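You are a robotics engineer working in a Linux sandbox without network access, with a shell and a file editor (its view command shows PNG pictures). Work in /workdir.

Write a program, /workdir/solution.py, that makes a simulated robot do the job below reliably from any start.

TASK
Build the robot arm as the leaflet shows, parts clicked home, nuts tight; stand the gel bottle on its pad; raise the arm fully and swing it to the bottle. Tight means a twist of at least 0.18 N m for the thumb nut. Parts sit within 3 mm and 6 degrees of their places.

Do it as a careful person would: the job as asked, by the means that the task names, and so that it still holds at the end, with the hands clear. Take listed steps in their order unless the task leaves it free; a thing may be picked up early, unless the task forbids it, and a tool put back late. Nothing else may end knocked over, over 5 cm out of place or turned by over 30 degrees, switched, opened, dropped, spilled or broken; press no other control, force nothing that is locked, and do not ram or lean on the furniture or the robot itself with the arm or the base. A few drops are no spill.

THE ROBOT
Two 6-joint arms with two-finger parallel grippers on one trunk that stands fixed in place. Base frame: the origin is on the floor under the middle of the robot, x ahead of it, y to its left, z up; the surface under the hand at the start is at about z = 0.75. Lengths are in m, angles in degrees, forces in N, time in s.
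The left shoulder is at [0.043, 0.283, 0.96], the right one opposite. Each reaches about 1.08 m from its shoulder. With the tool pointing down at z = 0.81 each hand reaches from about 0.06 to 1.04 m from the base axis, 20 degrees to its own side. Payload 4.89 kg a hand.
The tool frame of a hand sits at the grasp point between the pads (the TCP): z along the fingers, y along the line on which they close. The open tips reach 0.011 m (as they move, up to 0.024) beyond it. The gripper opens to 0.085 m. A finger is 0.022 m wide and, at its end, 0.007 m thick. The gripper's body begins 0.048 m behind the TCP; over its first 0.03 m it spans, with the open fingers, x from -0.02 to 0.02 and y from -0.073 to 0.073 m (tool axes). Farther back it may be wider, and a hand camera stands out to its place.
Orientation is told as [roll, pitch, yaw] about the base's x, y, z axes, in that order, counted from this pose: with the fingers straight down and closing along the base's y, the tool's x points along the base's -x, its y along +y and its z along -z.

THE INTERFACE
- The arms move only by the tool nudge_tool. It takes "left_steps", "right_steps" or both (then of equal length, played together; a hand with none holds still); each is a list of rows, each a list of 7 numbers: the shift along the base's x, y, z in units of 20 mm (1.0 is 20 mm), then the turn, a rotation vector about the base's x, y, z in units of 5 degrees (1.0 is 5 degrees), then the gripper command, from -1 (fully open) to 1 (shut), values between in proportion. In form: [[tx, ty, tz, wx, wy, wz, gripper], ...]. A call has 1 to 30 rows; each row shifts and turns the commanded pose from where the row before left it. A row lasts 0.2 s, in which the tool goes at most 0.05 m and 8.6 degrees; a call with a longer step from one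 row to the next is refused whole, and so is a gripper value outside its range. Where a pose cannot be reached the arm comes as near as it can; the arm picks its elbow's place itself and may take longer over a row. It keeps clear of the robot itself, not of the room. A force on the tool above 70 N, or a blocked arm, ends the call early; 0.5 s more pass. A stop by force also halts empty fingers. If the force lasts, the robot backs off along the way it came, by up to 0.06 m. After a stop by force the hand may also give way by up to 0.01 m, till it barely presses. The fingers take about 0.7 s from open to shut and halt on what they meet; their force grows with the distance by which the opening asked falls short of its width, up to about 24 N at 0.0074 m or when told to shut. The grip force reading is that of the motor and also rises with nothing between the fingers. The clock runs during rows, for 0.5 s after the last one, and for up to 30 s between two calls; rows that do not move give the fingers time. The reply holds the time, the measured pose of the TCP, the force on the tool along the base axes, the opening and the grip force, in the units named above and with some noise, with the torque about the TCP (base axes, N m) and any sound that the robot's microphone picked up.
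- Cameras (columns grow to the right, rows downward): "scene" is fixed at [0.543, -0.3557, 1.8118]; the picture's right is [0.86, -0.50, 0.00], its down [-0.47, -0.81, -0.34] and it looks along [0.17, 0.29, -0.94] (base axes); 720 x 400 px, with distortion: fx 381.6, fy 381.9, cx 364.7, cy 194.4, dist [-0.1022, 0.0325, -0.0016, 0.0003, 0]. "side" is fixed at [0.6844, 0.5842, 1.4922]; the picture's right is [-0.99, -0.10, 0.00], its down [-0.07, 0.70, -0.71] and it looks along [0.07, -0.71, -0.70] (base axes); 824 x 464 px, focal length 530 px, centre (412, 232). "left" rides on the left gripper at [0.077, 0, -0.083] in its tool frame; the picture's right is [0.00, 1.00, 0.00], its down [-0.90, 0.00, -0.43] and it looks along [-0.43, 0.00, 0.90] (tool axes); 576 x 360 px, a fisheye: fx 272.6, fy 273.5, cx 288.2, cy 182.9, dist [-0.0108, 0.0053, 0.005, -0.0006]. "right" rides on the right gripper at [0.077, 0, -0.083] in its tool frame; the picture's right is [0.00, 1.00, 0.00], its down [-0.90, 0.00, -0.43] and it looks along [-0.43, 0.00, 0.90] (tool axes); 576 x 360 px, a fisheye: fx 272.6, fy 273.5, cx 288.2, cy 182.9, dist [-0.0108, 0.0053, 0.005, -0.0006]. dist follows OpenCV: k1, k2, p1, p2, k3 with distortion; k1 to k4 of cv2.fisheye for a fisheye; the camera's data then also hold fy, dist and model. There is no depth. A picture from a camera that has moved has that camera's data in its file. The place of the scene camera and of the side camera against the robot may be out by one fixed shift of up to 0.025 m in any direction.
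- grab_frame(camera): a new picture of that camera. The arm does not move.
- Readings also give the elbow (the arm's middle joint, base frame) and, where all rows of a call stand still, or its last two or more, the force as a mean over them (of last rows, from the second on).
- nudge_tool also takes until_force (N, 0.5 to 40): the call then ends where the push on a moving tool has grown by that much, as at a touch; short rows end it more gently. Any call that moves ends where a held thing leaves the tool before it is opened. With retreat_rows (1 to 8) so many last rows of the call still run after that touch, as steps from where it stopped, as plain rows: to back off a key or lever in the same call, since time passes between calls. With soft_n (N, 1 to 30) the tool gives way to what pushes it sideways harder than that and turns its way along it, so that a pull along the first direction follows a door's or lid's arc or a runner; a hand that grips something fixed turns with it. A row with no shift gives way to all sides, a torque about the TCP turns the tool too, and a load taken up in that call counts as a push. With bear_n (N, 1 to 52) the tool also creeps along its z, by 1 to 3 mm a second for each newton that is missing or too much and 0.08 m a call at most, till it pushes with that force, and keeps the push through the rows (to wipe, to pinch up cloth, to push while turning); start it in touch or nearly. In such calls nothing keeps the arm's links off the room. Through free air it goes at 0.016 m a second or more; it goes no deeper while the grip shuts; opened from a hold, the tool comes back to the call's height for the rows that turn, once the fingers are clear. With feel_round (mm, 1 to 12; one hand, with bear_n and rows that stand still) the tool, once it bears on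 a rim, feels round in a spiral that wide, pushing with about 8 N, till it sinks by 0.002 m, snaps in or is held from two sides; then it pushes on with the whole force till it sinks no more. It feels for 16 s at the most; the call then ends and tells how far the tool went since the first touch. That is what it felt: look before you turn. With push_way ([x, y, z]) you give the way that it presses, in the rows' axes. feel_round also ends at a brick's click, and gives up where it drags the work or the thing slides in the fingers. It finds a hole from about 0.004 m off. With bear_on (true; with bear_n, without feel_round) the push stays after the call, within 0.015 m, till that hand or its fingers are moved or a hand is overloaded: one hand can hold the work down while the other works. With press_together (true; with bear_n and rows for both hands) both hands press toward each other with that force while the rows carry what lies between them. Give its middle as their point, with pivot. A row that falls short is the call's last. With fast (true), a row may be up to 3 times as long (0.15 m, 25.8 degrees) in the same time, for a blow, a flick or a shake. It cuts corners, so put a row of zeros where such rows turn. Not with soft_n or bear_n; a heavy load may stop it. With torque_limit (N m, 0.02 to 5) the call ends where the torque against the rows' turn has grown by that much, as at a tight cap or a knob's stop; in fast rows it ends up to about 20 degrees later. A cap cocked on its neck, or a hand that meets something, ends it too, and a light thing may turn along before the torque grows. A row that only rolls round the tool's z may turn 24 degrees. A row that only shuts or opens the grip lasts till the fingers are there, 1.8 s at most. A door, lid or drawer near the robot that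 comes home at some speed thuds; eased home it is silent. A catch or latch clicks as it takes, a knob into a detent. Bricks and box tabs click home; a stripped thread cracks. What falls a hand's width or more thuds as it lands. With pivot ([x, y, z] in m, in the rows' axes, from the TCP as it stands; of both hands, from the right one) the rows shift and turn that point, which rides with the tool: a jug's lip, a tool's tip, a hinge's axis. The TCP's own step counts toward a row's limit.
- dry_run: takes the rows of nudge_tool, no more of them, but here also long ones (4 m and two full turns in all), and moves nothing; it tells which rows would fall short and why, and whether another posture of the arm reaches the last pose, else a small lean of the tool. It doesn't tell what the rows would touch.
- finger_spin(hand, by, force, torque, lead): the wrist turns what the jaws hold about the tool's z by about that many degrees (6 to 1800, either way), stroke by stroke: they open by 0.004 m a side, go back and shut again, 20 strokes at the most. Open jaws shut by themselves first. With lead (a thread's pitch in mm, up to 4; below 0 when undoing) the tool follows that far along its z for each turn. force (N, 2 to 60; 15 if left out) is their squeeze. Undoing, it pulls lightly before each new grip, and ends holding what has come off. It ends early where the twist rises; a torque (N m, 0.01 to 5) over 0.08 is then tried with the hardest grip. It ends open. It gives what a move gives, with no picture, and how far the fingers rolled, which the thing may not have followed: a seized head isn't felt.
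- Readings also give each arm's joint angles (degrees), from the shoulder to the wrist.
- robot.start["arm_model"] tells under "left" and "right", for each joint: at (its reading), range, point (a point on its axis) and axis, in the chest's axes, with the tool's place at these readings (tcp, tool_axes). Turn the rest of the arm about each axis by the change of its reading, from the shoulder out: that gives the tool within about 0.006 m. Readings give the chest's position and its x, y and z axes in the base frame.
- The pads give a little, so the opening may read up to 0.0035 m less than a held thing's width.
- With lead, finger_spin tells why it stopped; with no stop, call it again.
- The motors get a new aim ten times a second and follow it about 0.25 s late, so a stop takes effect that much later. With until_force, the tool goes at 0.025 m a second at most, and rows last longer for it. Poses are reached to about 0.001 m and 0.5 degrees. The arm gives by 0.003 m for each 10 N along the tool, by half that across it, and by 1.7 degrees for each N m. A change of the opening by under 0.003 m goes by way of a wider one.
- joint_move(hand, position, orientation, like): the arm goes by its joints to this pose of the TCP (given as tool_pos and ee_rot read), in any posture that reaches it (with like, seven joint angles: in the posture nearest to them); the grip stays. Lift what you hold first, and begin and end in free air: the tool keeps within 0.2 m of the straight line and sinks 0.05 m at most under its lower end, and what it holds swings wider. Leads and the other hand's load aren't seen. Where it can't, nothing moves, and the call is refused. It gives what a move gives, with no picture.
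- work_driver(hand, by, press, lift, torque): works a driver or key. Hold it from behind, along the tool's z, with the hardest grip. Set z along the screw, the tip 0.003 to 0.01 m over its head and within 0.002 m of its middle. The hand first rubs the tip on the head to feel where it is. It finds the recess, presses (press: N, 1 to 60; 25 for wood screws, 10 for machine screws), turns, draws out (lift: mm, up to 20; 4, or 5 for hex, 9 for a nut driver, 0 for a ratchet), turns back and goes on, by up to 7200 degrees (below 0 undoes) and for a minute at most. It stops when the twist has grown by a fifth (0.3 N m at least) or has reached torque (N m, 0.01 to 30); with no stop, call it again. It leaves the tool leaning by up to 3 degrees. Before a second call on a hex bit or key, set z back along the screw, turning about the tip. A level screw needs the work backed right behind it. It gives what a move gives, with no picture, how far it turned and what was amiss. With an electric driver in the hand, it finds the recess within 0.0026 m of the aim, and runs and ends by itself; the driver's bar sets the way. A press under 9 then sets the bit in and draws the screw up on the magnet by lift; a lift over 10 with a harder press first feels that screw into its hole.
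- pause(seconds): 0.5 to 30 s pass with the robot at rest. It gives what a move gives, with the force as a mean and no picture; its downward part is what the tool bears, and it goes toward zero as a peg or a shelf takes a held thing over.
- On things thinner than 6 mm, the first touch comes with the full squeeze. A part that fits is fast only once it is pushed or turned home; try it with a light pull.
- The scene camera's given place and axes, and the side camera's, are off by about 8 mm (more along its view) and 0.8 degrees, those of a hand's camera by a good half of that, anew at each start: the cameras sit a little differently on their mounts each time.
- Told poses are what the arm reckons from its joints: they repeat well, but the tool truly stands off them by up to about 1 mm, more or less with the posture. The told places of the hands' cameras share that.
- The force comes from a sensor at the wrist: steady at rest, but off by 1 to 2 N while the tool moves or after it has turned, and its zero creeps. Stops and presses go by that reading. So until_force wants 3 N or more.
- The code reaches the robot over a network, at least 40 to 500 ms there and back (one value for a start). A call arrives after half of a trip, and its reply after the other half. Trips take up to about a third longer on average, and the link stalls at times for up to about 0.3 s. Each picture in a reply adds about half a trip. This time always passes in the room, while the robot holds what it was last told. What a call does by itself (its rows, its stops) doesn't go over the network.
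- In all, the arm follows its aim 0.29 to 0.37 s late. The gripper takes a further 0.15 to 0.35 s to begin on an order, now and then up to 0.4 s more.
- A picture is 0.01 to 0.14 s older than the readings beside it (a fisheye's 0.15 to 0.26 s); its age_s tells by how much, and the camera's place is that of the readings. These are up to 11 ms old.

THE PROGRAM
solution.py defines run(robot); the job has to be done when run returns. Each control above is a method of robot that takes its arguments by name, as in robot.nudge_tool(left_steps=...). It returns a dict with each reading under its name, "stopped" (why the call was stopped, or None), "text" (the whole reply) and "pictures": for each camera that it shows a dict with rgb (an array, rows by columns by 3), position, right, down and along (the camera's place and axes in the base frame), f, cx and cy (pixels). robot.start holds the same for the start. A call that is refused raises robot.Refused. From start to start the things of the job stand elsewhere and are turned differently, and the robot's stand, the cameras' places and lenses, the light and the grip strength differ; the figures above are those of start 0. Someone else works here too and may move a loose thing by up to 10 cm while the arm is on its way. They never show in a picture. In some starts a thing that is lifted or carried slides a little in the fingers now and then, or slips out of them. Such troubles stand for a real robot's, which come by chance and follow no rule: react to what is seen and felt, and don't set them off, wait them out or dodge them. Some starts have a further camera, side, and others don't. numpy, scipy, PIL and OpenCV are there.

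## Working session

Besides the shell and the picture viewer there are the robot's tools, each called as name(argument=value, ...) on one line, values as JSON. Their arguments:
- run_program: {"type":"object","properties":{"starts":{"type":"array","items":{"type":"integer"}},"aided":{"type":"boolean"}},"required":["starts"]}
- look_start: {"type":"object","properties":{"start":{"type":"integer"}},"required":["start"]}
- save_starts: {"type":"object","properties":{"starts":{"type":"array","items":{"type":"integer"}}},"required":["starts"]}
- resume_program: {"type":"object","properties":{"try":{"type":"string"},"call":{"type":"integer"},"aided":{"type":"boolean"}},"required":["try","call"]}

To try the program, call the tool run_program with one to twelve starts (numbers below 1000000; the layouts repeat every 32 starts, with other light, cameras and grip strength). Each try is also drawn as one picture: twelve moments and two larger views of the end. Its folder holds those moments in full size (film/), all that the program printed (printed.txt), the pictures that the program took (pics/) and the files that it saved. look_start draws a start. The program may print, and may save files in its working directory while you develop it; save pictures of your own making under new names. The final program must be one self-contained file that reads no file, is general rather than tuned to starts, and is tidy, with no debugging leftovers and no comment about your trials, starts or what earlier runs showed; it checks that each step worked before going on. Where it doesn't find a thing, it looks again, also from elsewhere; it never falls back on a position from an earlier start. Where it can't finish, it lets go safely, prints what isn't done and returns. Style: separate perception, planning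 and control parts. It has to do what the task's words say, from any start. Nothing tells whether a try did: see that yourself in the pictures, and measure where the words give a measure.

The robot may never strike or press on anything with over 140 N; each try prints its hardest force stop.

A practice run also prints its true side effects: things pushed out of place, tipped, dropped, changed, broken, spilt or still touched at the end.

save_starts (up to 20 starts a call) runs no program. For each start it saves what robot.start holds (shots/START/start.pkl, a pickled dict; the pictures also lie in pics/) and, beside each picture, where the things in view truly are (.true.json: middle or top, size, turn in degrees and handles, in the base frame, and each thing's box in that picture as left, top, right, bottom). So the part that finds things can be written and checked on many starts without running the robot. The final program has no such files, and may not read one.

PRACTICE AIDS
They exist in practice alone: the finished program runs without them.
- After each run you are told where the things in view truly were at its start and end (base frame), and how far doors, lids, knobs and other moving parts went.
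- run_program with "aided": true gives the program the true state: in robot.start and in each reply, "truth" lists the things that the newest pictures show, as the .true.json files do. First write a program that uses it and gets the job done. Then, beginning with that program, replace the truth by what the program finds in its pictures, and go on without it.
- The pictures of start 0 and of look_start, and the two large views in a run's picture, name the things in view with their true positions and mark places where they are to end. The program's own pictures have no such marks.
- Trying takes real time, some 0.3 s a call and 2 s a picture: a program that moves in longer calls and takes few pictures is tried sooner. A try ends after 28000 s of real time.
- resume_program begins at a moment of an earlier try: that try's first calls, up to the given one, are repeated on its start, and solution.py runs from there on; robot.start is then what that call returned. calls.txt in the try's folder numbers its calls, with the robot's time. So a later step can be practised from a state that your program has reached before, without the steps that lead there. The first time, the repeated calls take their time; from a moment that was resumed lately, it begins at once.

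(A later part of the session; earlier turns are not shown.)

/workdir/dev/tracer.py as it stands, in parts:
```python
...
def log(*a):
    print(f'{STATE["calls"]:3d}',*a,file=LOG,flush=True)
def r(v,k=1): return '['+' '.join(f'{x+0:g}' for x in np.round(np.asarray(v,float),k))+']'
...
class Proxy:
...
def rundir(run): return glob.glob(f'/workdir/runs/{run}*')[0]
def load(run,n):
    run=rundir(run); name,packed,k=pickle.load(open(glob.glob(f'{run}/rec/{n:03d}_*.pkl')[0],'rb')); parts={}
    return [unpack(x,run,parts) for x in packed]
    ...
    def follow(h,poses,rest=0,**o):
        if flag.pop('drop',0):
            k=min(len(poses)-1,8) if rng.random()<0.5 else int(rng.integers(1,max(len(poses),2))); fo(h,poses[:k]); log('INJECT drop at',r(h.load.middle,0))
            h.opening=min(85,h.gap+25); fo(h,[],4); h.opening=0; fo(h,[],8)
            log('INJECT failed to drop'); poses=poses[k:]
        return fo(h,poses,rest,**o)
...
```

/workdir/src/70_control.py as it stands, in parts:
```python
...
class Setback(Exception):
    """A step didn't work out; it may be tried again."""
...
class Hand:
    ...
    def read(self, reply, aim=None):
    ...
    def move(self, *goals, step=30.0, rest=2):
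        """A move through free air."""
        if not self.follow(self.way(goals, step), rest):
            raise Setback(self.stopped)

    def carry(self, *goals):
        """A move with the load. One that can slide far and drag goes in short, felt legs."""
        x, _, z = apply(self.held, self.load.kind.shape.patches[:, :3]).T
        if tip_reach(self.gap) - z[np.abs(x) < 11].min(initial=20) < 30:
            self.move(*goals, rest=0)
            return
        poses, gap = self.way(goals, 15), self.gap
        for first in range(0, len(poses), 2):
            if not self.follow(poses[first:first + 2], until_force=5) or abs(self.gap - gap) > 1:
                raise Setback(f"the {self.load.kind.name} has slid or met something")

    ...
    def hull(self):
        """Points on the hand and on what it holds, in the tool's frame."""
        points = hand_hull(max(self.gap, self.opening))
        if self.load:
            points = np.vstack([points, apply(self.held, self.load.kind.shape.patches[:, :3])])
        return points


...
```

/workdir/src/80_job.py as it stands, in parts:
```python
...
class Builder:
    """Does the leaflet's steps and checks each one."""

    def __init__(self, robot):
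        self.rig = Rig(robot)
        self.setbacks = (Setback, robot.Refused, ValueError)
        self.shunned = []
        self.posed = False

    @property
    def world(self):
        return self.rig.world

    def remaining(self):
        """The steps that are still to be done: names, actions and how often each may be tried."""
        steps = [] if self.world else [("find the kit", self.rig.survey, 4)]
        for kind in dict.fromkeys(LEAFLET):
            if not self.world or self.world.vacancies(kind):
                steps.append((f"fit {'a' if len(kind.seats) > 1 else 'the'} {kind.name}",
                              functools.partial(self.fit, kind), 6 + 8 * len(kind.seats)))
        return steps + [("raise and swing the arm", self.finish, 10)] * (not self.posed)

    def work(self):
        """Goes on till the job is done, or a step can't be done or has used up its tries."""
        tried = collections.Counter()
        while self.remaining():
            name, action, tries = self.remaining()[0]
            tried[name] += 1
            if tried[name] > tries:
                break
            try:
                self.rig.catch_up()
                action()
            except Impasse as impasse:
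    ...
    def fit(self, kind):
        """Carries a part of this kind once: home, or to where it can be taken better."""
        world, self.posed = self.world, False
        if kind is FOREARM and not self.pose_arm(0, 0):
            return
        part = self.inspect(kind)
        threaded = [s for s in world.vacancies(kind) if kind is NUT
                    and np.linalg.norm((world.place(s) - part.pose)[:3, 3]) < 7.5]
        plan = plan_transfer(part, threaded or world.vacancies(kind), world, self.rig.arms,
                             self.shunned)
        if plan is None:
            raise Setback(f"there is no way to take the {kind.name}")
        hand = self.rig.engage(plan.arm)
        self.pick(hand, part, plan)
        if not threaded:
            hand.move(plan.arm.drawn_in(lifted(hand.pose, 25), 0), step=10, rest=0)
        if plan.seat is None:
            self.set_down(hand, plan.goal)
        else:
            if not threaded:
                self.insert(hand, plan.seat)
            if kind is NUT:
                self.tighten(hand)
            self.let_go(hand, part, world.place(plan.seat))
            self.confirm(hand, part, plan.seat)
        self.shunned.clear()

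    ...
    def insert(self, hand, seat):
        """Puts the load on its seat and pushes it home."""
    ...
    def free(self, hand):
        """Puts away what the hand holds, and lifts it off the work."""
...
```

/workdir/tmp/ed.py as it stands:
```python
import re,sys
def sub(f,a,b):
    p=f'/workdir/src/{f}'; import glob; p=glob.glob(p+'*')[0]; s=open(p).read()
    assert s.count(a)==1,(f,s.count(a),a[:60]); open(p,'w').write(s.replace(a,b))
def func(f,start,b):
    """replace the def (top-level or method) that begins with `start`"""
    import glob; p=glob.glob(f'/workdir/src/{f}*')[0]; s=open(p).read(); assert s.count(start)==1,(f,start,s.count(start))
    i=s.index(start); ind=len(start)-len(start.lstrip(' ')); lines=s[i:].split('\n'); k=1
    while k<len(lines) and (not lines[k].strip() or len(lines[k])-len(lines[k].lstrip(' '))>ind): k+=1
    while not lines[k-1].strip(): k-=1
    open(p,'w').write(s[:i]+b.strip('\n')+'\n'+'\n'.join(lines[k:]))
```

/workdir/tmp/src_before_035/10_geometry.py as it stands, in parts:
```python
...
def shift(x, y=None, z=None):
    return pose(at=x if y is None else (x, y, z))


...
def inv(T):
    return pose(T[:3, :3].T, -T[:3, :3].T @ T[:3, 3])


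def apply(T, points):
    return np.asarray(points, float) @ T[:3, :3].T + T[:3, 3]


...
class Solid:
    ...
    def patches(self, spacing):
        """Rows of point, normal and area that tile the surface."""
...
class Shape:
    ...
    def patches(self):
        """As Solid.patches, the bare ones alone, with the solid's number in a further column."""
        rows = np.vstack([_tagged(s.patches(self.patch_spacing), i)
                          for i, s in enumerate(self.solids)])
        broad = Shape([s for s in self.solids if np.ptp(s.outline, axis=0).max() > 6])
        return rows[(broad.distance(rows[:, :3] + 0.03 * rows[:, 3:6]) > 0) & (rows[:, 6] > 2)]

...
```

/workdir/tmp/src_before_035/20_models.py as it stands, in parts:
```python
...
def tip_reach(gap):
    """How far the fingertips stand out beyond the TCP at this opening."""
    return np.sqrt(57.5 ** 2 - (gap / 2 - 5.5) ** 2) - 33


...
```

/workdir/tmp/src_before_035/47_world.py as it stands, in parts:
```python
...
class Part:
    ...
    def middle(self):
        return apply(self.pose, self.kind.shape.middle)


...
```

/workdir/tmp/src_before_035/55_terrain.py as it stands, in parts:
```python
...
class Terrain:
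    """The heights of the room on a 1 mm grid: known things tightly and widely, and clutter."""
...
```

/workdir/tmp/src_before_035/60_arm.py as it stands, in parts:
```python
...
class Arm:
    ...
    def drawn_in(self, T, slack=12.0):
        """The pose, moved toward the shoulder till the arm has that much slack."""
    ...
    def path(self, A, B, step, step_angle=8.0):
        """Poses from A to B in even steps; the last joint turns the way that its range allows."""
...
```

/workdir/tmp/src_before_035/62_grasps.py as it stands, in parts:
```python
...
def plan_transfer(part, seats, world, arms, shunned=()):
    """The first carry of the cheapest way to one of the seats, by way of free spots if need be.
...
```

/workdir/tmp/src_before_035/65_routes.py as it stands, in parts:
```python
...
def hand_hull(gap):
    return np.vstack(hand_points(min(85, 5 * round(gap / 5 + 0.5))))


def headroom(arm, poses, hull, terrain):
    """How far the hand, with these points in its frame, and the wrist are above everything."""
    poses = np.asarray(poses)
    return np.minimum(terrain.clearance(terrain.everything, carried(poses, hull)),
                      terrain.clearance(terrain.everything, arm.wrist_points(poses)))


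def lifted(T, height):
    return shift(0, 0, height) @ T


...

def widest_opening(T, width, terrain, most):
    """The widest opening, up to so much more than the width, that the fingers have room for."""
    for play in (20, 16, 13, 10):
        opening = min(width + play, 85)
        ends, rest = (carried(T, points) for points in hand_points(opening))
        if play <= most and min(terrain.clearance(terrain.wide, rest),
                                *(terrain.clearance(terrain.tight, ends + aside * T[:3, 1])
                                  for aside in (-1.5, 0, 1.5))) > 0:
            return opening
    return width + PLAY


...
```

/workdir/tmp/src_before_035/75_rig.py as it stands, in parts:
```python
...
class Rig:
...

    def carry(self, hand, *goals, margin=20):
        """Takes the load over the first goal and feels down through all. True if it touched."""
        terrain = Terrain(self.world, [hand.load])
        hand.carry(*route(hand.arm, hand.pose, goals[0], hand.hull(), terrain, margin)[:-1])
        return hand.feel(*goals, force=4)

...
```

run_program(starts=[79,80,81,82,83,84], aided=false)

```text
start 79: the program ran to its end; ended at 1279 s after 413 calls; force stops 0; side effects: none; picture: runs/037_start79/film.png
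truly, at the start (base frame, m): arm base middle [0.72, -0.24, 0.796], turned -90.0 degrees; teal forearm middle [0.568, -0.379, 0.776], turned 97.0 degrees; hand gel bottle middle [0.592, -0.554, 0.794], turned 91.0 degrees; blue cell middle [0.63, 0.018, 0.769], turned -108.0 degrees; blue cell middle [0.582, 0.186, 0.759], turned -93.0 degrees; battery cover middle [0.762, 0.001, 0.773], turned 8.0 degrees; orange shoulder motor middle [0.535, 0.173, 0.787], turned 160.0 degrees; brass counterweight middle [0.538, -0.086, 0.769], turned -153.0 degrees; thumb nut middle [0.588, -0.075, 0.767], turned 149.0 degrees; thumb nut middle [0.702, 0.063, 0.767], turned 5.0 degrees; cream wrist motor middle [0.5, -0.19, 0.773], turned 17.0 degrees; orange gripper block middle [0.715, 0.139, 0.77], turned 166.0 degrees; jaw middle [0.513, 0.004, 0.764], turned -66.0 degrees; jaw middle [0.51, 0.105, 0.756], turned -92.0 degrees; upper arm middle [0.757, -0.174, 0.82], turned to -0.0 degrees (shut 0.0, open 25.0); arm turntable middle [0.757, -0.14, 0.784], turned to 0.0 degrees (shut 0.0, open 24.0)
truly, at the end (base frame, m): arm base middle [0.72, -0.24, 0.796], turned -90.0 degrees; teal forearm middle [0.716, -0.235, 0.888], turned -113.0 degrees; hand gel bottle middle [0.655, -0.367, 0.816], turned 82.0 degrees; blue cell middle [0.655, -0.123, 0.786], turned -90.0 degrees; blue cell middle [0.655, -0.197, 0.785], turned -90.0 degrees; battery cover middle [0.655, -0.16, 0.786], turned -90.0 degrees; orange shoulder motor middle [0.794, -0.156, 0.82], turned 66.0 degrees; brass counterweight middle [0.775, -0.099, 0.818], turned -114.0 degrees; thumb nut middle [0.741, -0.176, 0.868], turned 110.0 degrees; thumb nut middle [0.722, -0.219, 0.89], turned -87.0 degrees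; cream wrist motor middle [0.711, -0.248, 0.918], turned -113.0 degrees; orange gripper block middle [0.695, -0.286, 0.928], turned 67.0 degrees; jaw middle [0.709, -0.309, 0.945], turned -113.0 degrees; jaw middle [0.668, -0.292, 0.945], turned -113.0 degrees; blue press top middle [0.655, -0.367, 0.872], turned to 0.0 degrees (shut 0.0, open 20.0); gel bottle cap middle [0.655, -0.367, 0.858], turned 82.0 degrees
truly, parts that move: upper arm turns from 0 (shut) to 25 (open) degrees: -0 at the start, -0 to 25 on the way, 24.9 at the end; arm turntable turns from 0 (shut) to 24 (open) degrees: 0 at the start, 0 to 24 on the way, 24 at the end; blue press top turns from 0 (shut) to 20 (open) degrees: 0 at the start, 0 to 0 on the way, 0 at the end; battery charger lid turns from 0 (shut) to 125 (open) degrees: -0 at the start, -0 to -0 on the way, -0 at the end; test button slides from 0 (shut) to 2 (open) mm: -0 at the start, -0 to -0 on the way, -0 at the end
The arm is built, raised and swung.

start 80: the program ran to its end; ended at 1362 s after 433 calls; force stops 0; side effects: none; picture: runs/037_start80/film.png
truly, at the start (base frame, m): arm base middle [0.675, -0.267, 0.796], turned -91.0 degrees; teal forearm middle [0.517, -0.308, 0.777], turned -90.0 degrees; hand gel bottle middle [0.645, -0.496, 0.794], turned 98.0 degrees; blue cell middle [0.544, 0.044, 0.769], turned 28.0 degrees; blue cell middle [0.659, 0.194, 0.759], turned 122.0 degrees; battery cover middle [0.766, -0.005, 0.773], turned 4.0 degrees; orange shoulder motor middle [0.547, 0.162, 0.787], turned 35.0 degrees; brass counterweight middle [0.612, 0.061, 0.769], turned -100.0 degrees; thumb nut middle [0.477, 0.095, 0.767], turned -165.0 degrees; thumb nut middle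 [0.492, -0.034, 0.767], turned 36.0 degrees; cream wrist motor middle [0.653, 0.115, 0.779], turned 49.0 degrees; orange gripper block middle [0.628, -0.007, 0.77], turned 107.0 degrees; jaw middle [0.497, -0.116, 0.766], turned -90.0 degrees; jaw middle [0.542, -0.116, 0.766], turned -90.0 degrees; rechargeable battery middle [0.737, 0.179, 0.778], turned 95.0 degrees; upper arm middle [0.713, -0.201, 0.82], turned to -0.0 degrees (shut 0.0, open 25.0)
truly, at the end (base frame, m): arm base middle [0.675, -0.266, 0.796], turned -91.0 degrees; teal forearm middle [0.67, -0.261, 0.888], turned -114.0 degrees; hand gel bottle middle [0.608, -0.393, 0.816], turned 100.0 degrees; blue cell middle [0.611, -0.222, 0.785], turned -91.0 degrees; blue cell middle [0.613, -0.148, 0.785], turned -91.0 degrees; battery cover middle [0.612, -0.185, 0.786], turned -92.0 degrees; orange shoulder motor middle [0.75, -0.184, 0.82], turned -115.0 degrees; brass counterweight middle [0.733, -0.127, 0.818], turned -115.0 degrees; thumb nut middle [0.677, -0.246, 0.89], turned 129.0 degrees; thumb nut middle [0.697, -0.203, 0.868], turned -19.0 degrees; cream wrist motor middle [0.665, -0.274, 0.918], turned -115.0 degrees; orange gripper block middle [0.647, -0.312, 0.928], turned 66.0 degrees; jaw middle [0.662, -0.335, 0.945], turned -115.0 degrees; jaw middle [0.621, -0.316, 0.945], turned -115.0 degrees; blue press top middle [0.608, -0.393, 0.872], turned to 0.0 degrees (shut 0.0, open 20.0); gel bottle cap middle [0.608, -0.393, 0.858], turned 100.0 degrees
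truly, parts that move: upper arm turns from 0 (shut) to 25 (open) degrees: -0 at the start, -0 to 25 on the way, 25 at the end; blue press top turns from 0 (shut) to 20 (open) degrees: 0 at the start, 0 to 0 on the way, 0 at the end; arm turntable turns from 0 (shut) to 24 (open) degrees: 0 at the start, 0 to 24 on the way, 24 at the end; battery charger lid turns from 0 (shut) to 125 (open) degrees: -0 at the start, -0 to -0 on the way, -0 at the end; battery tester lid turns from 0 (shut) to 125 (open) degrees: -0 at the start, -0 to -0 on the way, -0 at the end; test button slides from 0 (shut) to 2 (open) mm: -0 at the start, -0 to -0 on the way, -0 at the end
Setback: the cell slipped out of the fingers
Setback: the counterweight doesn't lie as it did
Setback: the counterweight isn't where it was
Setback: the thumb nut slipped out of the fingers
The arm is built, raised and swung.

start 81: the program ran to its end; ended at 1363 s after 452 calls; force stops 0; side effects: none; picture: runs/037_start81/film.png
truly, at the start (base frame, m): arm base middle [0.82, -0.14, 0.796], turned -90.0 degrees; teal forearm middle [0.736, -0.359, 0.76], turned 169.0 degrees; hand gel bottle middle [0.71, -0.449, 0.794], turned 120.0 degrees; blue cell middle [0.803, 0.216, 0.769], turned 174.0 degrees; blue cell middle [0.722, 0.28, 0.759], turned 93.0 degrees; battery cover middle [0.934, 0.077, 0.772], turned 172.0 degrees; orange shoulder motor middle [0.647, -0.058, 0.797], turned 142.0 degrees; brass counterweight middle [0.817, 0.135, 0.769], turned -90.0 degrees; thumb nut middle [0.75, 0.158, 0.767], turned 6.0 degrees; thumb nut middle [0.638, 0.261, 0.757], turned -49.0 degrees; cream wrist motor middle [0.668, 0.143, 0.779], turned 162.0 degrees; orange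 gripper block middle [0.688, 0.089, 0.77], turned 73.0 degrees; jaw middle [0.6, 0.142, 0.756], turned -87.0 degrees; jaw middle [0.692, -0.016, 0.766], turned -90.0 degrees; blue press top middle [0.71, -0.449, 0.85], turned to 0.0 degrees (shut 0.0, open 20.0); gel bottle cap middle [0.71, -0.449, 0.836], turned 120.0 degrees
truly, at the end (base frame, m): arm base middle [0.82, -0.14, 0.796], turned -90.0 degrees; teal forearm middle [0.815, -0.135, 0.888], turned -113.0 degrees; hand gel bottle middle [0.756, -0.268, 0.816], turned -90.0 degrees; blue cell middle [0.755, -0.097, 0.785], turned -90.0 degrees; blue cell middle [0.755, -0.023, 0.785], turned -90.0 degrees; battery cover middle [0.755, -0.06, 0.786], turned -90.0 degrees; orange shoulder motor middle [0.894, -0.056, 0.82], turned 66.0 degrees; brass counterweight middle [0.875, 0.001, 0.818], turned -114.0 degrees; thumb nut middle [0.822, -0.119, 0.89], turned -50.0 degrees; thumb nut middle [0.841, -0.076, 0.868], turned -159.0 degrees; cream wrist motor middle [0.81, -0.148, 0.918], turned -114.0 degrees; orange gripper block middle [0.794, -0.187, 0.928], turned 67.0 degrees; jaw middle [0.809, -0.209, 0.945], turned -113.0 degrees; jaw middle [0.767, -0.192, 0.945], turned -113.0 degrees
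truly, parts that move: blue press top turns from 0 (shut) to 20 (open) degrees: 0 at the start, 0 to 0 on the way, 0 at the end; upper arm turns from 0 (shut) to 25 (open) degrees: -0 at the start, -0 to 25 on the way, 25 at the end; arm turntable turns from 0 (shut) to 24 (open) degrees: 0 at the start, 0 to 24 on the way, 24 at the end
Setback: the shoulder motor slipped out of the fingers
The arm is built, raised and swung.

start 82: the program ran to its end; ended at 1386 s after 411 calls; force stops 0; side effects: none; picture: runs/037_start82/film.png
truly, at the start (base frame, m): arm base middle [0.82, -0.24, 0.796], turned -90.0 degrees; teal forearm middle [0.689, -0.563, 0.76], turned -179.0 degrees; hand gel bottle middle [0.758, -0.474, 0.794], turned -124.0 degrees; blue cell middle [0.667, 0.085, 0.769], turned -90.0 degrees; blue cell middle [0.702, 0.199, 0.759], turned -129.0 degrees; battery cover middle [0.887, 0.045, 0.773], turned -90.0 degrees; orange shoulder motor middle [0.635, -0.025, 0.797], turned -166.0 degrees; brass counterweight middle [0.73, 0.091, 0.769], turned 175.0 degrees; thumb nut middle [0.626, 0.072, 0.767], turned -48.0 degrees; thumb nut middle [0.651, -0.076, 0.767], turned -82.0 degrees; cream wrist motor middle [0.759, 0.194, 0.769], turned 71.0 degrees; orange gripper block middle [0.83, 0.124, 0.77], turned -151.0 degrees; jaw middle [0.668, -0.19, 0.766], turned -1.0 degrees; jaw middle [0.636, -0.137, 0.766], turned -139.0 degrees; blue press top middle [0.758, -0.474, 0.85], turned to 0.0 degrees (shut 0.0, open 20.0); gel bottle cap middle [0.758, -0.474, 0.836], turned -124.0 degrees
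truly, at the end (base frame, m): arm base middle [0.82, -0.24, 0.796], turned -90.0 degrees; teal forearm middle [0.816, -0.234, 0.888], turned -113.0 degrees; hand gel bottle middle [0.755, -0.367, 0.816], turned 97.0 degrees; blue cell middle [0.755, -0.123, 0.785], turned -90.0 degrees; blue cell middle [0.755, -0.197, 0.786], turned -90.0 degrees; battery cover middle [0.755, -0.16, 0.786], turned -89.0 degrees; orange shoulder motor middle [0.894, -0.156, 0.82], turned 66.0 degrees; brass counterweight middle [0.875, -0.099, 0.818], turned -114.0 degrees; thumb nut middle [0.822, -0.219, 0.89], turned -141.0 degrees; thumb nut middle [0.841, -0.176, 0.868], turned -154.0 degrees; cream wrist motor middle [0.811, -0.247, 0.918], turned -113.0 degrees; orange gripper block middle [0.795, -0.286, 0.928], turned 67.0 degrees; jaw middle [0.768, -0.291, 0.945], turned -113.0 degrees; jaw middle [0.81, -0.308, 0.945], turned -113.0 degrees
truly, parts that move: blue press top turns from 0 (shut) to 20 (open) degrees: 0 at the start, 0 to 0 on the way, 0 at the end; upper arm turns from 0 (shut) to 25 (open) degrees: -0 at the start, -0 to 25 on the way, 25 at the end; arm turntable turns from 0 (shut) to 24 (open) degrees: 0 at the start, 0 to 24 on the way, 24 at the end
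Setback: the wrist motor isn't where it was
The arm is built, raised and swung.

start 83: the program ran to its end; ended at 1298 s after 421 calls; force stops 0; side effects: none; picture: runs/037_start83/film.png
truly, at the start (base frame, m): arm base middle [0.67, -0.14, 0.796], turned -90.0 degrees; teal forearm middle [0.488, -0.156, 0.774], turned -80.0 degrees; hand gel bottle middle [0.552, -0.388, 0.794], turned 68.0 degrees; blue cell middle [0.517, 0.185, 0.769], turned -90.0 degrees; blue cell middle [0.536, -0.026, 0.769], turned -124.0 degrees; battery cover middle [0.761, 0.121, 0.773], turned 73.0 degrees; orange shoulder motor middle [0.685, 0.288, 0.768], turned 63.0 degrees; brass counterweight middle [0.623, 0.208, 0.769], turned 14.0 degrees; thumb nut middle [0.476, 0.123, 0.767], turned 122.0 degrees; thumb nut middle [0.649, 0.06, 0.767], turned -47.0 degrees; cream wrist motor middle [0.526, 0.262, 0.769], turned -29.0 degrees; orange gripper block middle [0.573, 0.068, 0.77], turned 88.0 degrees; jaw middle [0.525, 0.029, 0.766], turned -176.0 degrees; jaw middle [0.59, 0.323, 0.756], turned -151.0 degrees; blue press top middle [0.552, -0.388, 0.85], turned to 0.0 degrees (shut 0.0, open 20.0); gel bottle cap middle [0.552, -0.388, 0.836], turned 68.0 degrees
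truly, at the end (base frame, m): arm base middle [0.67, -0.14, 0.796], turned -90.0 degrees; teal forearm middle [0.666, -0.134, 0.888], turned -113.0 degrees; hand gel bottle middle [0.607, -0.268, 0.816], turned 105.0 degrees; blue cell middle [0.605, -0.097, 0.785], turned -91.0 degrees; blue cell middle [0.605, -0.023, 0.785], turned -90.0 degrees; battery cover middle [0.605, -0.06, 0.786], turned -90.0 degrees; orange shoulder motor middle [0.744, -0.056, 0.82], turned -114.0 degrees; brass counterweight middle [0.725, 0.001, 0.818], turned -114.0 degrees; thumb nut middle [0.672, -0.119, 0.89], turned 25.0 degrees; thumb nut middle [0.691, -0.076, 0.868], turned -129.0 degrees; cream wrist motor middle [0.661, -0.148, 0.918], turned -114.0 degrees; orange gripper block middle [0.645, -0.186, 0.928], turned 67.0 degrees; jaw middle [0.618, -0.191, 0.945], turned -113.0 degrees; jaw middle [0.659, -0.209, 0.945], turned -113.0 degrees; blue press top middle [0.607, -0.268, 0.872], turned to 0.0 degrees (shut 0.0, open 20.0); gel bottle cap middle [0.607, -0.268, 0.858], turned 105.0 degrees
truly, parts that move: blue press top turns from 0 (shut) to 20 (open) degrees: 0 at the start, 0 to 0 on the way, 0 at the end; upper arm turns from 0 (shut) to 25 (open) degrees: -0 at the start, -0 to 25 on the way, 25 at the end; battery tester lid turns from 0 (shut) to 125 (open) degrees: -0 at the start, -0 to -0 on the way, -0 at the end; test button slides from 0 (shut) to 2 (open) mm: -0 at the start, -0 to -0 on the way, -0 at the end; arm turntable turns from 0 (shut) to 24 (open) degrees: 0 at the start, 0 to 24 on the way, 24 at the end
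The arm is built, raised and swung.

start 84: the program ran to its end; ended at 500 s after 259 calls; force stops 0; side effects: ar cell on the floor; ar jaw on the floor; picture: runs/037_start84/film.png
truly, at the start (base frame, m): arm base middle [0.82, -0.24, 0.796], turned -90.0 degrees; teal forearm middle [0.624, -0.382, 0.77], turned -86.0 degrees; hand gel bottle middle [0.821, -0.508, 0.794], turned -135.0 degrees; blue cell middle [0.631, 0.084, 0.769], turned -62.0 degrees; blue cell middle [0.642, 0.002, 0.769], turned -84.0 degrees; battery cover middle [0.903, 0.035, 0.773], turned 80.0 degrees; orange shoulder motor middle [0.713, 0.128, 0.797], turned -126.0 degrees; brass counterweight middle [0.683, -0.072, 0.769], turned -125.0 degrees; thumb nut middle [0.769, 0.084, 0.767], turned 13.0 degrees; thumb nut middle [0.624, 0.162, 0.757], turned -44.0 degrees; cream wrist motor middle [0.661, -0.183, 0.779], turned 175.0 degrees; orange gripper block middle [0.74, 0.197, 0.76], turned 142.0 degrees; jaw middle [0.607, -0.041, 0.756], turned -93.0 degrees; jaw middle [0.725, 0.014, 0.766], turned 115.0 degrees; arm kit board middle [0.772, -0.14, 0.758], turned -90.0 degrees; upper arm middle [0.857, -0.174, 0.82], turned to -0.0 degrees (shut 0.0, open 25.0)
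truly, at the end (base frame, m): arm base middle [0.82, -0.24, 0.796], turned -90.0 degrees; teal forearm middle [0.624, -0.382, 0.77], turned -86.0 degrees; hand gel bottle middle [0.821, -0.508, 0.794], turned -135.0 degrees; blue cell middle [0.755, -0.123, 0.785], turned -90.0 degrees; blue cell middle [0.363, 0.091, 0.009], turned -125.0 degrees; battery cover middle [0.903, 0.035, 0.773], turned 80.0 degrees; orange shoulder motor middle [0.713, 0.128, 0.797], turned -126.0 degrees; brass counterweight middle [0.683, -0.072, 0.769], turned -125.0 degrees; thumb nut middle [0.769, 0.084, 0.767], turned 13.0 degrees; thumb nut middle [0.624, 0.162, 0.757], turned -44.0 degrees; cream wrist motor middle [0.661, -0.183, 0.779], turned 175.0 degrees; orange gripper block middle [0.74, 0.197, 0.76], turned 142.0 degrees; jaw middle [0.562, -0.123, 0.006], turned -162.0 degrees; jaw middle [0.725, 0.014, 0.766], turned 115.0 degrees
truly, parts that move: upper arm turns from 0 (shut) to 25 (open) degrees: -0 at the start, -0 to -0 on the way, -0 at the end; blue press top turns from 0 (shut) to 20 (open) degrees: 0 at the start, 0 to 0 on the way, 0 at the end; arm turntable turns from 0 (shut) to 24 (open) degrees: 0 at the start, 0 to 0 on the way, 0 at the end
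Setback: the cell slipped out of the fingers
Setback: the cell slipped out of the fingers
Giving up: no loose cell is to be seen
Not done: fit a cell; fit the battery cover; fit the counterweight; fit the shoulder motor; fit the forearm; fit a thumb nut; fit the gripper block; fit the wrist motor; fit a jaw; fit the gel bottle; raise and swing the arm
```

```bash
cd /workdir && cmp solution.py tmp/final_036.py && ls runs/037_start84 runs/037_start84/film && ls runs/037_start84/pics | grep -c png && sed -n 30,125p runs/037_start84/calls.txt | cut -c1-120 | awk '{printf "%s %s %s | ", $1,$2,substr($4,1,5)} END{print ""}'; ls runs/037_start84/pics | grep png | head -50 | tr '\n' ' '
```

```text
runs/037_start84:
calls.txt
film
film.png
pics
printed.txt
solution.py

runs/037_start84/film:
00_0s.png
01_18s.png
02_55s.png
03_108s.png
04_128s.png
05_153s.png
06_199s.png
07_246s.png
08_295s.png
09_345s.png
10_431s.png
11_500s.png
141
30 54.8 grab_ | 31 58.4 nudge | 32 58.7 grab_ | 33 93.5 nudge | 34 93.8 grab_ | 35 99.9 nudge | 36 100.2 grab_ | 37 104.8 nudge | 38 105.1 grab_ | 39 107.6 nudge | 40 110.3 nudge | 41 112.3 nudge | 42 113.8 nudge | 43 116.7 nudge | 44 118.8 nudge | 45 119.0 grab_ | 46 121.2 nudge | 47 123.2 nudge | 48 124.8 nudge | 49 126.5 nudge | 50 128.4 nudge | 51 130.3 nudge | 52 132.5 nudge | 53 132.8 grab_ | 54 137.6 nudge | 55 137.9 grab_ | 56 144.8 nudge | 57 145.0 grab_ | 58 150.5 nudge | 59 150.8 grab_ | 60 153.1 nudge | 61 155.8 nudge | 62 157.8 nudge | 63 159.2 nudge | 64 161.0 nudge | 65 162.9 nudge | 66 168.1 nudge | 67 175.0 nudge | 68 175.3 grab_ | 69 179.8 nudge | 70 180.0 grab_ | 71 187.1 nudge | 72 187.3 grab_ | 73 191.9 nudge | 74 192.2 grab_ | 75 198.8 nudge | 76 205.8 nudge | 77 207.5 nudge | 78 207.8 grab_ | 79 214.6 nudge | 80 214.9 grab_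 | 81 220.1 nudge | 82 220.4 grab_ | 83 222.9 nudge | 84 225.5 nudge | 85 227.4 nudge | 86 228.9 nudge | 87 230.0 nudge | 88 231.9 nudge | 89 233.8 nudge | 90 238.9 nudge | 91 245.8 nudge | 92 246.1 grab_ | 93 250.5 nudge | 94 250.8 grab_ | 95 257.8 nudge | 96 258.0 grab_ | 97 262.7 nudge | 98 262.9 grab_ | 99 267.9 nudge | 100 272.0 nudge | 101 272.4 grab_ | 102 272.7 grab_ | 103 275.6 nudge | 104 275.9 grab_ | 105 276.2 grab_ | 106 278.6 nudge | 107 278.9 grab_ | 108 279.3 grab_ | 109 281.6 nudge | 110 281.8 grab_ | 111 282.2 grab_ | 112 284.8 nudge | 113 285.1 grab_ | 114 285.4 grab_ | 115 287.6 nudge | 116 287.9 grab_ | 117 288.3 grab_ | 118 291.7 nudge | 119 291.9 grab_ | 120 292.3 grab_ | 121 294.7 nudge | 122 295.0 grab_ | 123 295.4 grab_ | 124 299.4 nudge | 125 299.7 grab_ | 
000_left.png 000_right.png 000_scene.png 000_side.png 002_left.png 003_right.png 006_left.png 007_right.png 009_left.png 010_right.png 013_left.png 014_right.png 016_left.png 017_right.png 020_left.png 021_right.png 025_left.png 028_left.png 030_left.png 034_right.png 037_right.png 039_right.png 042_right.png 045_right.png 047_right.png 056_right.png 066_right.png 069_right.png 071_right.png 074_right.png 086_left.png 088_left.png 091_left.png 093_left.png 098_right.png 101_right.png 103_right.png 115_left.png 117_left.png 119_left.png 122_left.png 125_left.png 126_right.png 128_left.png 129_right.png 132_left.png 133_right.png 135_left.png 136_right.png 138_left.png 
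```

View /workdir/runs/037_start84/film.png

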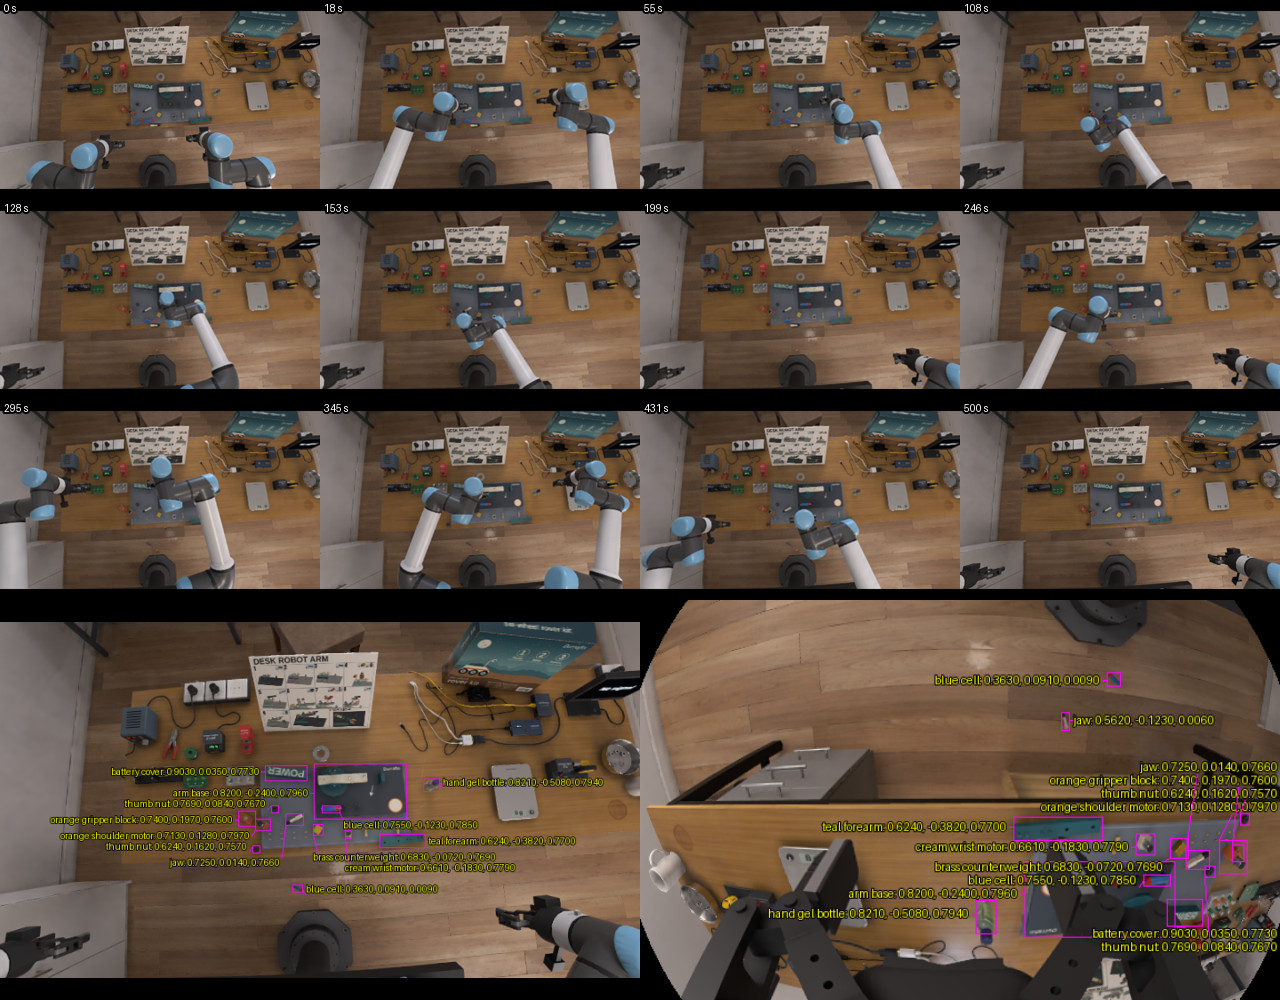

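```bash
cd /workdir && cat > tmp/v84.py <<'E'
import cv2, numpy as np, json
d='runs/037_start84/pics/'
names=['069_right','074_right','086_left','088_left','091_left','093_left','098_right','101_right','103_right','115_left','117_left','119_left']
ims=[]
for n in names:
    im=cv2.imread(d+n+'.png'); j=json.load(open(d+n+'.json'))
    print(n,np.round(j['position'],3))
    im=cv2.resize(im,(480,300)); cv2.putText(im,n,(5,18),0,0.6,(0,255,255),2); ims.append(im)
cv2.imwrite('tmp/a.png',np.vstack([np.hstack(ims[i:i+3]) for i in range(0,12,3)]))
E
python3 tmp/v84.py
```

```text
069_right [0.752 0.004 0.872]
074_right [ 0.651 -0.077  0.896]
086_left [0.603 0.003 1.047]
088_left [ 0.663 -0.114  1.024]
091_left [0.662 0.12  1.024]
093_left [ 0.484 -0.026  0.999]
098_right [0.536 0.004 0.872]
101_right [0.755 0.002 0.874]
103_right [ 0.651 -0.077  0.896]
115_left [0.605 0.003 1.047]
117_left [ 0.666 -0.112  1.024]
119_left [0.667 0.122 1.024]
```

View /workdir/tmp/a.png

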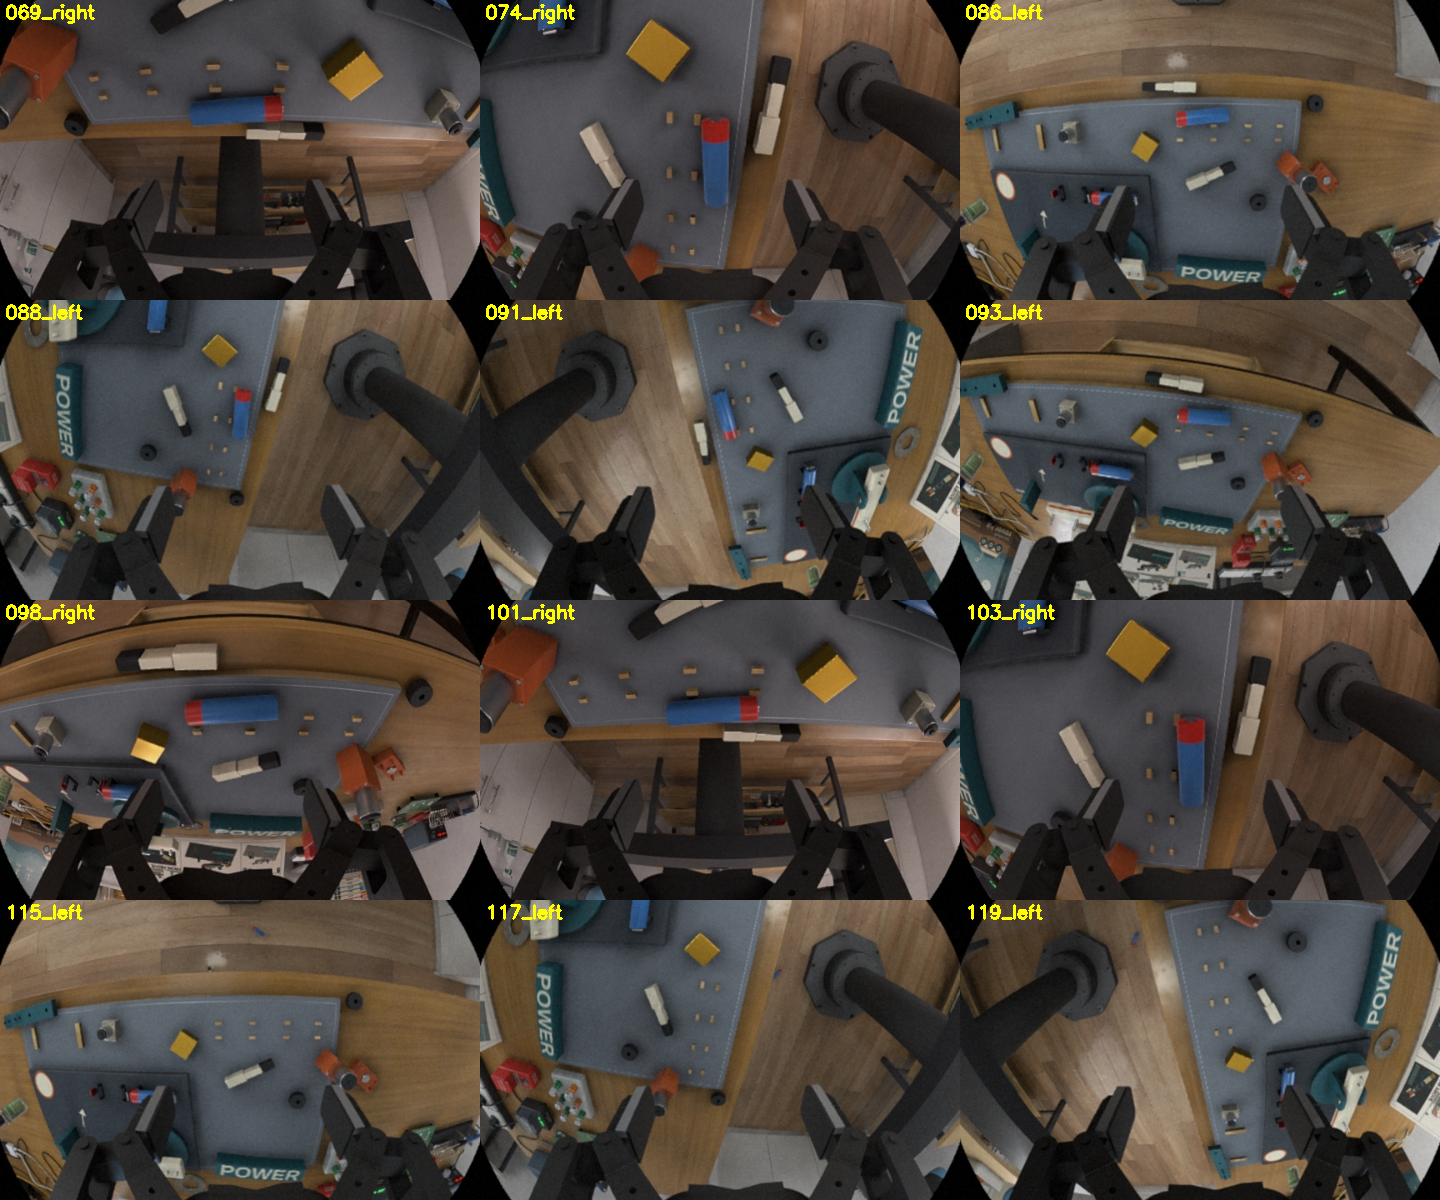

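```bash
cd /workdir && cat > tmp/slips.py <<'E'
import glob,re,numpy as np
for f in sorted(glob.glob('runs/0[23]*/log.txt')):
    L=open(f).read().split('\n'); last={}
    for i,l in enumerate(L):
        m=re.search(r'examine True (.*?) \[(.*?)\] yaw (-?\d+)',l)
        if m: last[m[1]]=(np.array(m[2].split(),float),m[3])
        m=re.search(r'Setback: the (.*) slipped',l)
        if m and m[1] in last:
            inj=any('INJECT' in k for k in L[max(0,i-4):i])
            nxt=[k for k in L[i:i+12] if 'find_parts' in k]
            q=next((re.search(re.escape(m[1])+r' \[(.*?)\] yaw',k) for k in nxt if 'missing []' in k),None)
            d=np.array(q[1].split(),float)-last[m[1]][0] if q else None
            print(f[5:16],'inj' if inj else '   ',f'{m[1]:15}',last[m[1]][0][:2],'yaw',last[m[1]][1],'->',d)
E
python3 tmp/slips.py; cat src/65_routes.py | sed -n 1,35p >/dev/null; cat tmp/wrapper.py
```

```text
020_start7/     shoulder motor  [808.  28.] yaw -1 -> [0. 0. 0.]
022_start0/     cell            [854.  18.] yaw 81 -> [  0. -17.   0.]
022_start10     cell            [750. 184.] yaw 92 -> [ 171. -385.   12.]
022_start10     cell            [717.  95.] yaw -91 -> [73. 12.  0.]
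024_start35 inj cell            [667. 136.] yaw -90 -> [  65. -153.   11.]
024_start38 inj battery cover   [837.  45.] yaw -90 -> [ -69. -120.   20.]
024_start38 inj shoulder motor  [649.  -8.] yaw -176 -> [ 77.   6. -24.]
024_start38 inj thumb nut       [696.  67.] yaw 117 -> [ 34. -80.   0.]
024_start38 inj wrist motor     [ 599. -162.] yaw 98 -> [ 33. -20.   0.]
027_start35 inj cell            [667. 136.] yaw -90 -> [  66. -152.   11.]
027_start35 inj counterweight   [734. 139.] yaw 55 -> [  76. -117.    1.]
027_start44     wrist motor     [668. 207.] yaw 161 -> [ 30. -86.   0.]
027_start44     jaw             [754. 223.] yaw 22 -> [-1.  1.  0.]
029_start35 inj cell            [667. 136.] yaw -90 -> [  67. -156.   12.]
029_start35 inj counterweight   [734. 139.] yaw 54 -> [  76. -117.    0.]
029_start35 inj forearm         [ 877. -436.] yaw 150 -> [ 19. 217.  22.]
029_start35 inj gripper block   [792.  64.] yaw -55 -> [   3. -162.   15.]
029_start35 inj jaw             [ 700. -453.] yaw 120 -> [51.  4.  0.]
029_start35 inj gel bottle      [ 799. -464.] yaw -135 -> [ 37.  10. -39.]
030_start37     counterweight   [619.  96.] yaw 78 -> [ 47. -50.   0.]
030_start37     forearm         [ 546. -287.] yaw -114 -> [-1.  0.  0.]
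030_start62     shoulder motor  [772. 191.] yaw -172 -> [   0. -182.  -14.]
030_start62     jaw             [548. -90.] yaw 79 -> [ 173. -275.   21.]
import os; os.environ['OMP_NUM_THREADS']='1'
import sys; sys.path.insert(0,'/workdir/dev')
import tracer
def run(robot): tracer.main(robot)
```

```bash
cd /workdir && rm -rf tmp/src_036 && cp -r src tmp/src_036 && cat > tmp/e38.py <<'E'
import sys; sys.path.insert(0,'/workdir/tmp')
from ed import *
sub('65','''def widest_opening(''','''def lift_off(arm, T, hull, terrain, inward):
    """Waypoints up from the grasp T. They lead up to so far inward, while a low way is free."""
    poses = np.array([shift(x, 0, 0) @ T for x in np.arange(0, max(inward, 0) + 20, 10)])
    needed = np.maximum(9 - headroom(arm, poses, hull, terrain), np.linspace(10, 25, len(poses)))
    heights = np.maximum.accumulate(needed)[1:]
    way = [lifted(P, height) for P, height in zip(poses, heights) if height < 40]
    return [arm.drawn_in(P, 0) for P in way or [lifted(T, 25)]]


def widest_opening(''')
func('70','    def carry(','''
    @property
    def may_drag(self):
        """Whether the load can slide far down between the pads without falling out."""
        x, _, z = apply(self.held, self.load.kind.shape.patches[:, :3]).T
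        return tip_reach(self.gap) - z[np.abs(x) < 11].min(initial=20) >= 30

    def carry(self, *goals):
        """A move with the load. One that may drag goes in short, felt legs."""
        if not self.may_drag:
            self.move(*goals, rest=0)
            return
        poses, gap = self.way(goals, 15), self.gap
        for first in range(0, len(poses), 2):
            if not self.follow(poses[first:first + 2], until_force=5) or abs(self.gap - gap) > 1:
                raise Setback(f"the {self.load.kind.name} has slid or met something")
''')
sub('75','''    def carry(self, hand, *goals, margin=20):''','''    def lift(self, hand):
        """Takes the load up, and in from the table's edge, over which it could fall."""
        inward = 0 if hand.may_drag else self.world.front + 70 - hand.load.middle[0]
        terrain = Terrain(self.world, [hand.load])
        hand.move(*lift_off(hand.arm, hand.pose, hand.hull(), terrain, inward), step=12, rest=0)

    def carry(self, hand, *goals, margin=20):''')
sub('80','''            hand.move(plan.arm.drawn_in(lifted(hand.pose, 25), 0), step=10, rest=0)
''','''            self.rig.lift(hand)
''')
E
python3 tmp/e38.py && cat > tmp/lo.py <<'E'
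import sys; sys.path.insert(0,'/workdir/dev')
from tracer import *
n=0
for run in ['035_start64','035_start66','035_start70','035_start71','035_start72','030_start37','030_start62','030_start58']:
    L=open(rundir(run)+'/log.txt').read().split('\n')
    for i,l in enumerate(L):
        if 'plan_transfer' in l and 'correction' in ''.join(L[i+1:i+2]):
            a=load(run,int(l.split('#')[1].split()[0])); part,world=a[0],a[2]
            inward=world.front+70-part.middle[0]
            if inward<=0 and n: continue
            plan=plan_transfer(*a); T=plan.start@plan.grasp; n+=1
            pts=apply(inv(plan.grasp),part.kind.shape.patches[:,:3]); hull=np.vstack([hand_hull(plan.width),pts])
            drag=tip_reach(plan.width)-pts[np.abs(pts[:,0])<11,2].min(initial=20)>=30
            t=Terrain(world,[part]); way=lift_off(plan.arm,T,hull,t,0 if drag else inward)
            fine=[P for A,B in zip(way,way[1:]) for P in plan.arm.path(A,B,2)]
            print(run[4:],f'{part.kind.name[:12]:12} in {inward:4.0f} drag {int(drag)} first {r((way[0]-T)[:3,3],0)} last {r((way[-1]-T)[:3,3],0)}', f'clear {headroom(plan.arm,fine,hull,t).min():.0f}' if fine else '')
E
OMP_NUM_THREADS=1 python3 tmp/lo.py
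```

```text
start64 cell         in   24 drag 0 first [0 0 14] last [30 0 26] clear 10
start64 counterweigh in   82 drag 0 first [0 0 19] last [90 0 32] clear 9
start64 shoulder mot in   34 drag 1 first [0 0 25] last [0 0 25] 
start64 forearm      in   14 drag 0 first [0 0 15] last [20 0 25] clear 16
start64 thumb nut    in   84 drag 0 first [0 0 20] last [90 0 32] clear 9
start64 jaw          in   18 drag 0 first [0 0 16] last [20 0 25] clear 10
start64 jaw          in   87 drag 0 first [0 0 20] last [90 0 26] clear 9
start66 cell         in   20 drag 0 first [0 0 14] last [30 0 25] clear 10
start66 counterweigh in   59 drag 0 first [0 0 12] last [60 0 39] clear 13
start66 forearm      in   44 drag 0 first [0 0 15] last [50 0 25] clear 10
start66 thumb nut    in   73 drag 0 first [0 0 17] last [80 0 27] clear 9
start66 thumb nut    in    1 drag 0 first [0 0 25] last [0 0 25] 
start66 wrist motor  in   41 drag 1 first [0 0 25] last [0 0 25] 
start66 gel bottle   in   18 drag 1 first [0 0 25] last [0 0 25] 
start70 forearm      in   26 drag 0 first [0 0 14] last [30 0 25] clear 14
start70 thumb nut    in   70 drag 0 first [0 0 14] last [70 0 25] clear 9
start70 wrist motor  in   45 drag 1 first [0 0 25] last [0 0 25] 
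start70 jaw          in   49 drag 0 first [0 0 12] last [40 0 22] clear 11
start70 jaw          in   90 drag 0 first [0 0 20] last [90 0 25] clear 9
start71 cell         in   17 drag 0 first [0 0 15] last [20 0 31] clear 13
start71 forearm      in   25 drag 0 first [0 0 14] last [30 0 25] clear 14
start71 thumb nut    in   31 drag 0 first [0 0 13] last [40 0 25] clear 13
start71 jaw          in   68 drag 0 first [0 0 12] last [70 0 25] clear 10
start71 jaw          in   93 drag 0 first [0 0 20] last [90 0 25] clear 9
start72 cell         in   48 drag 0 first [0 0 12] last [50 0 25] clear 13
start72 cell         in   58 drag 0 first [0 0 14] last [60 0 25] clear 9
start72 forearm      in   25 drag 0 first [0 0 14] last [30 0 25] clear 14
start72 thumb nut    in   36 drag 0 first [0 0 13] last [40 0 25] clear 13
start72 wrist motor  in   28 drag 1 first [0 0 25] last [0 0 25] 
start72 jaw          in   87 drag 0 first [0 0 20] last [90 0 33] clear 9
start37 cell         in    4 drag 0 first [0 0 18] last [10 0 25] clear 15
start37 forearm      in   46 drag 0 first [0 0 16] last [50 0 25] clear 9
start37 forearm      in   47 drag 0 first [0 0 16] last [50 0 25] clear 9
start37 gripper bloc in   65 drag 0 first [0 0 20] last [70 0 25] clear 9
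start37 wrist motor  in   67 drag 1 first [0 0 25] last [0 0 25] 
start37 jaw          in   81 drag 0 first [0 0 17] last [80 0 24] clear 9
start37 jaw          in   90 drag 0 first [0 0 20] last [90 0 29] clear 9
start37 gel bottle   in    7 drag 1 first [0 0 25] last [0 0 25] 
start62 cell         in   65 drag 0 first [0 0 14] last [70 0 39] clear 9
start62 forearm      in   25 drag 0 first [0 0 14] last [30 0 25] clear 13
start62 jaw          in   86 drag 0 first [0 0 20] last [90 0 25] clear 9
start62 jaw          in   93 drag 0 first [0 0 20] last [100 0 30] clear 9
start62 jaw          in   17 drag 0 first [0 0 15] last [20 0 25] clear 15
start58 cell         in   53 drag 0 first [0 0 25] last [0 0 25] 
start58 shoulder mot in   42 drag 1 first [0 0 25] last [0 0 25] 
start58 thumb nut    in   29 drag 0 first [0 0 20] last [30 0 25] clear 9
start58 wrist motor  in   25 drag 0 first [0 0 14] last [30 0 25] clear 14
start58 jaw          in   58 drag 0 first [0 0 15] last [60 0 25] clear 9
```

```bash
cd /workdir && cp tmp/wrapper.py solution.py
```

```text
(no output)
```

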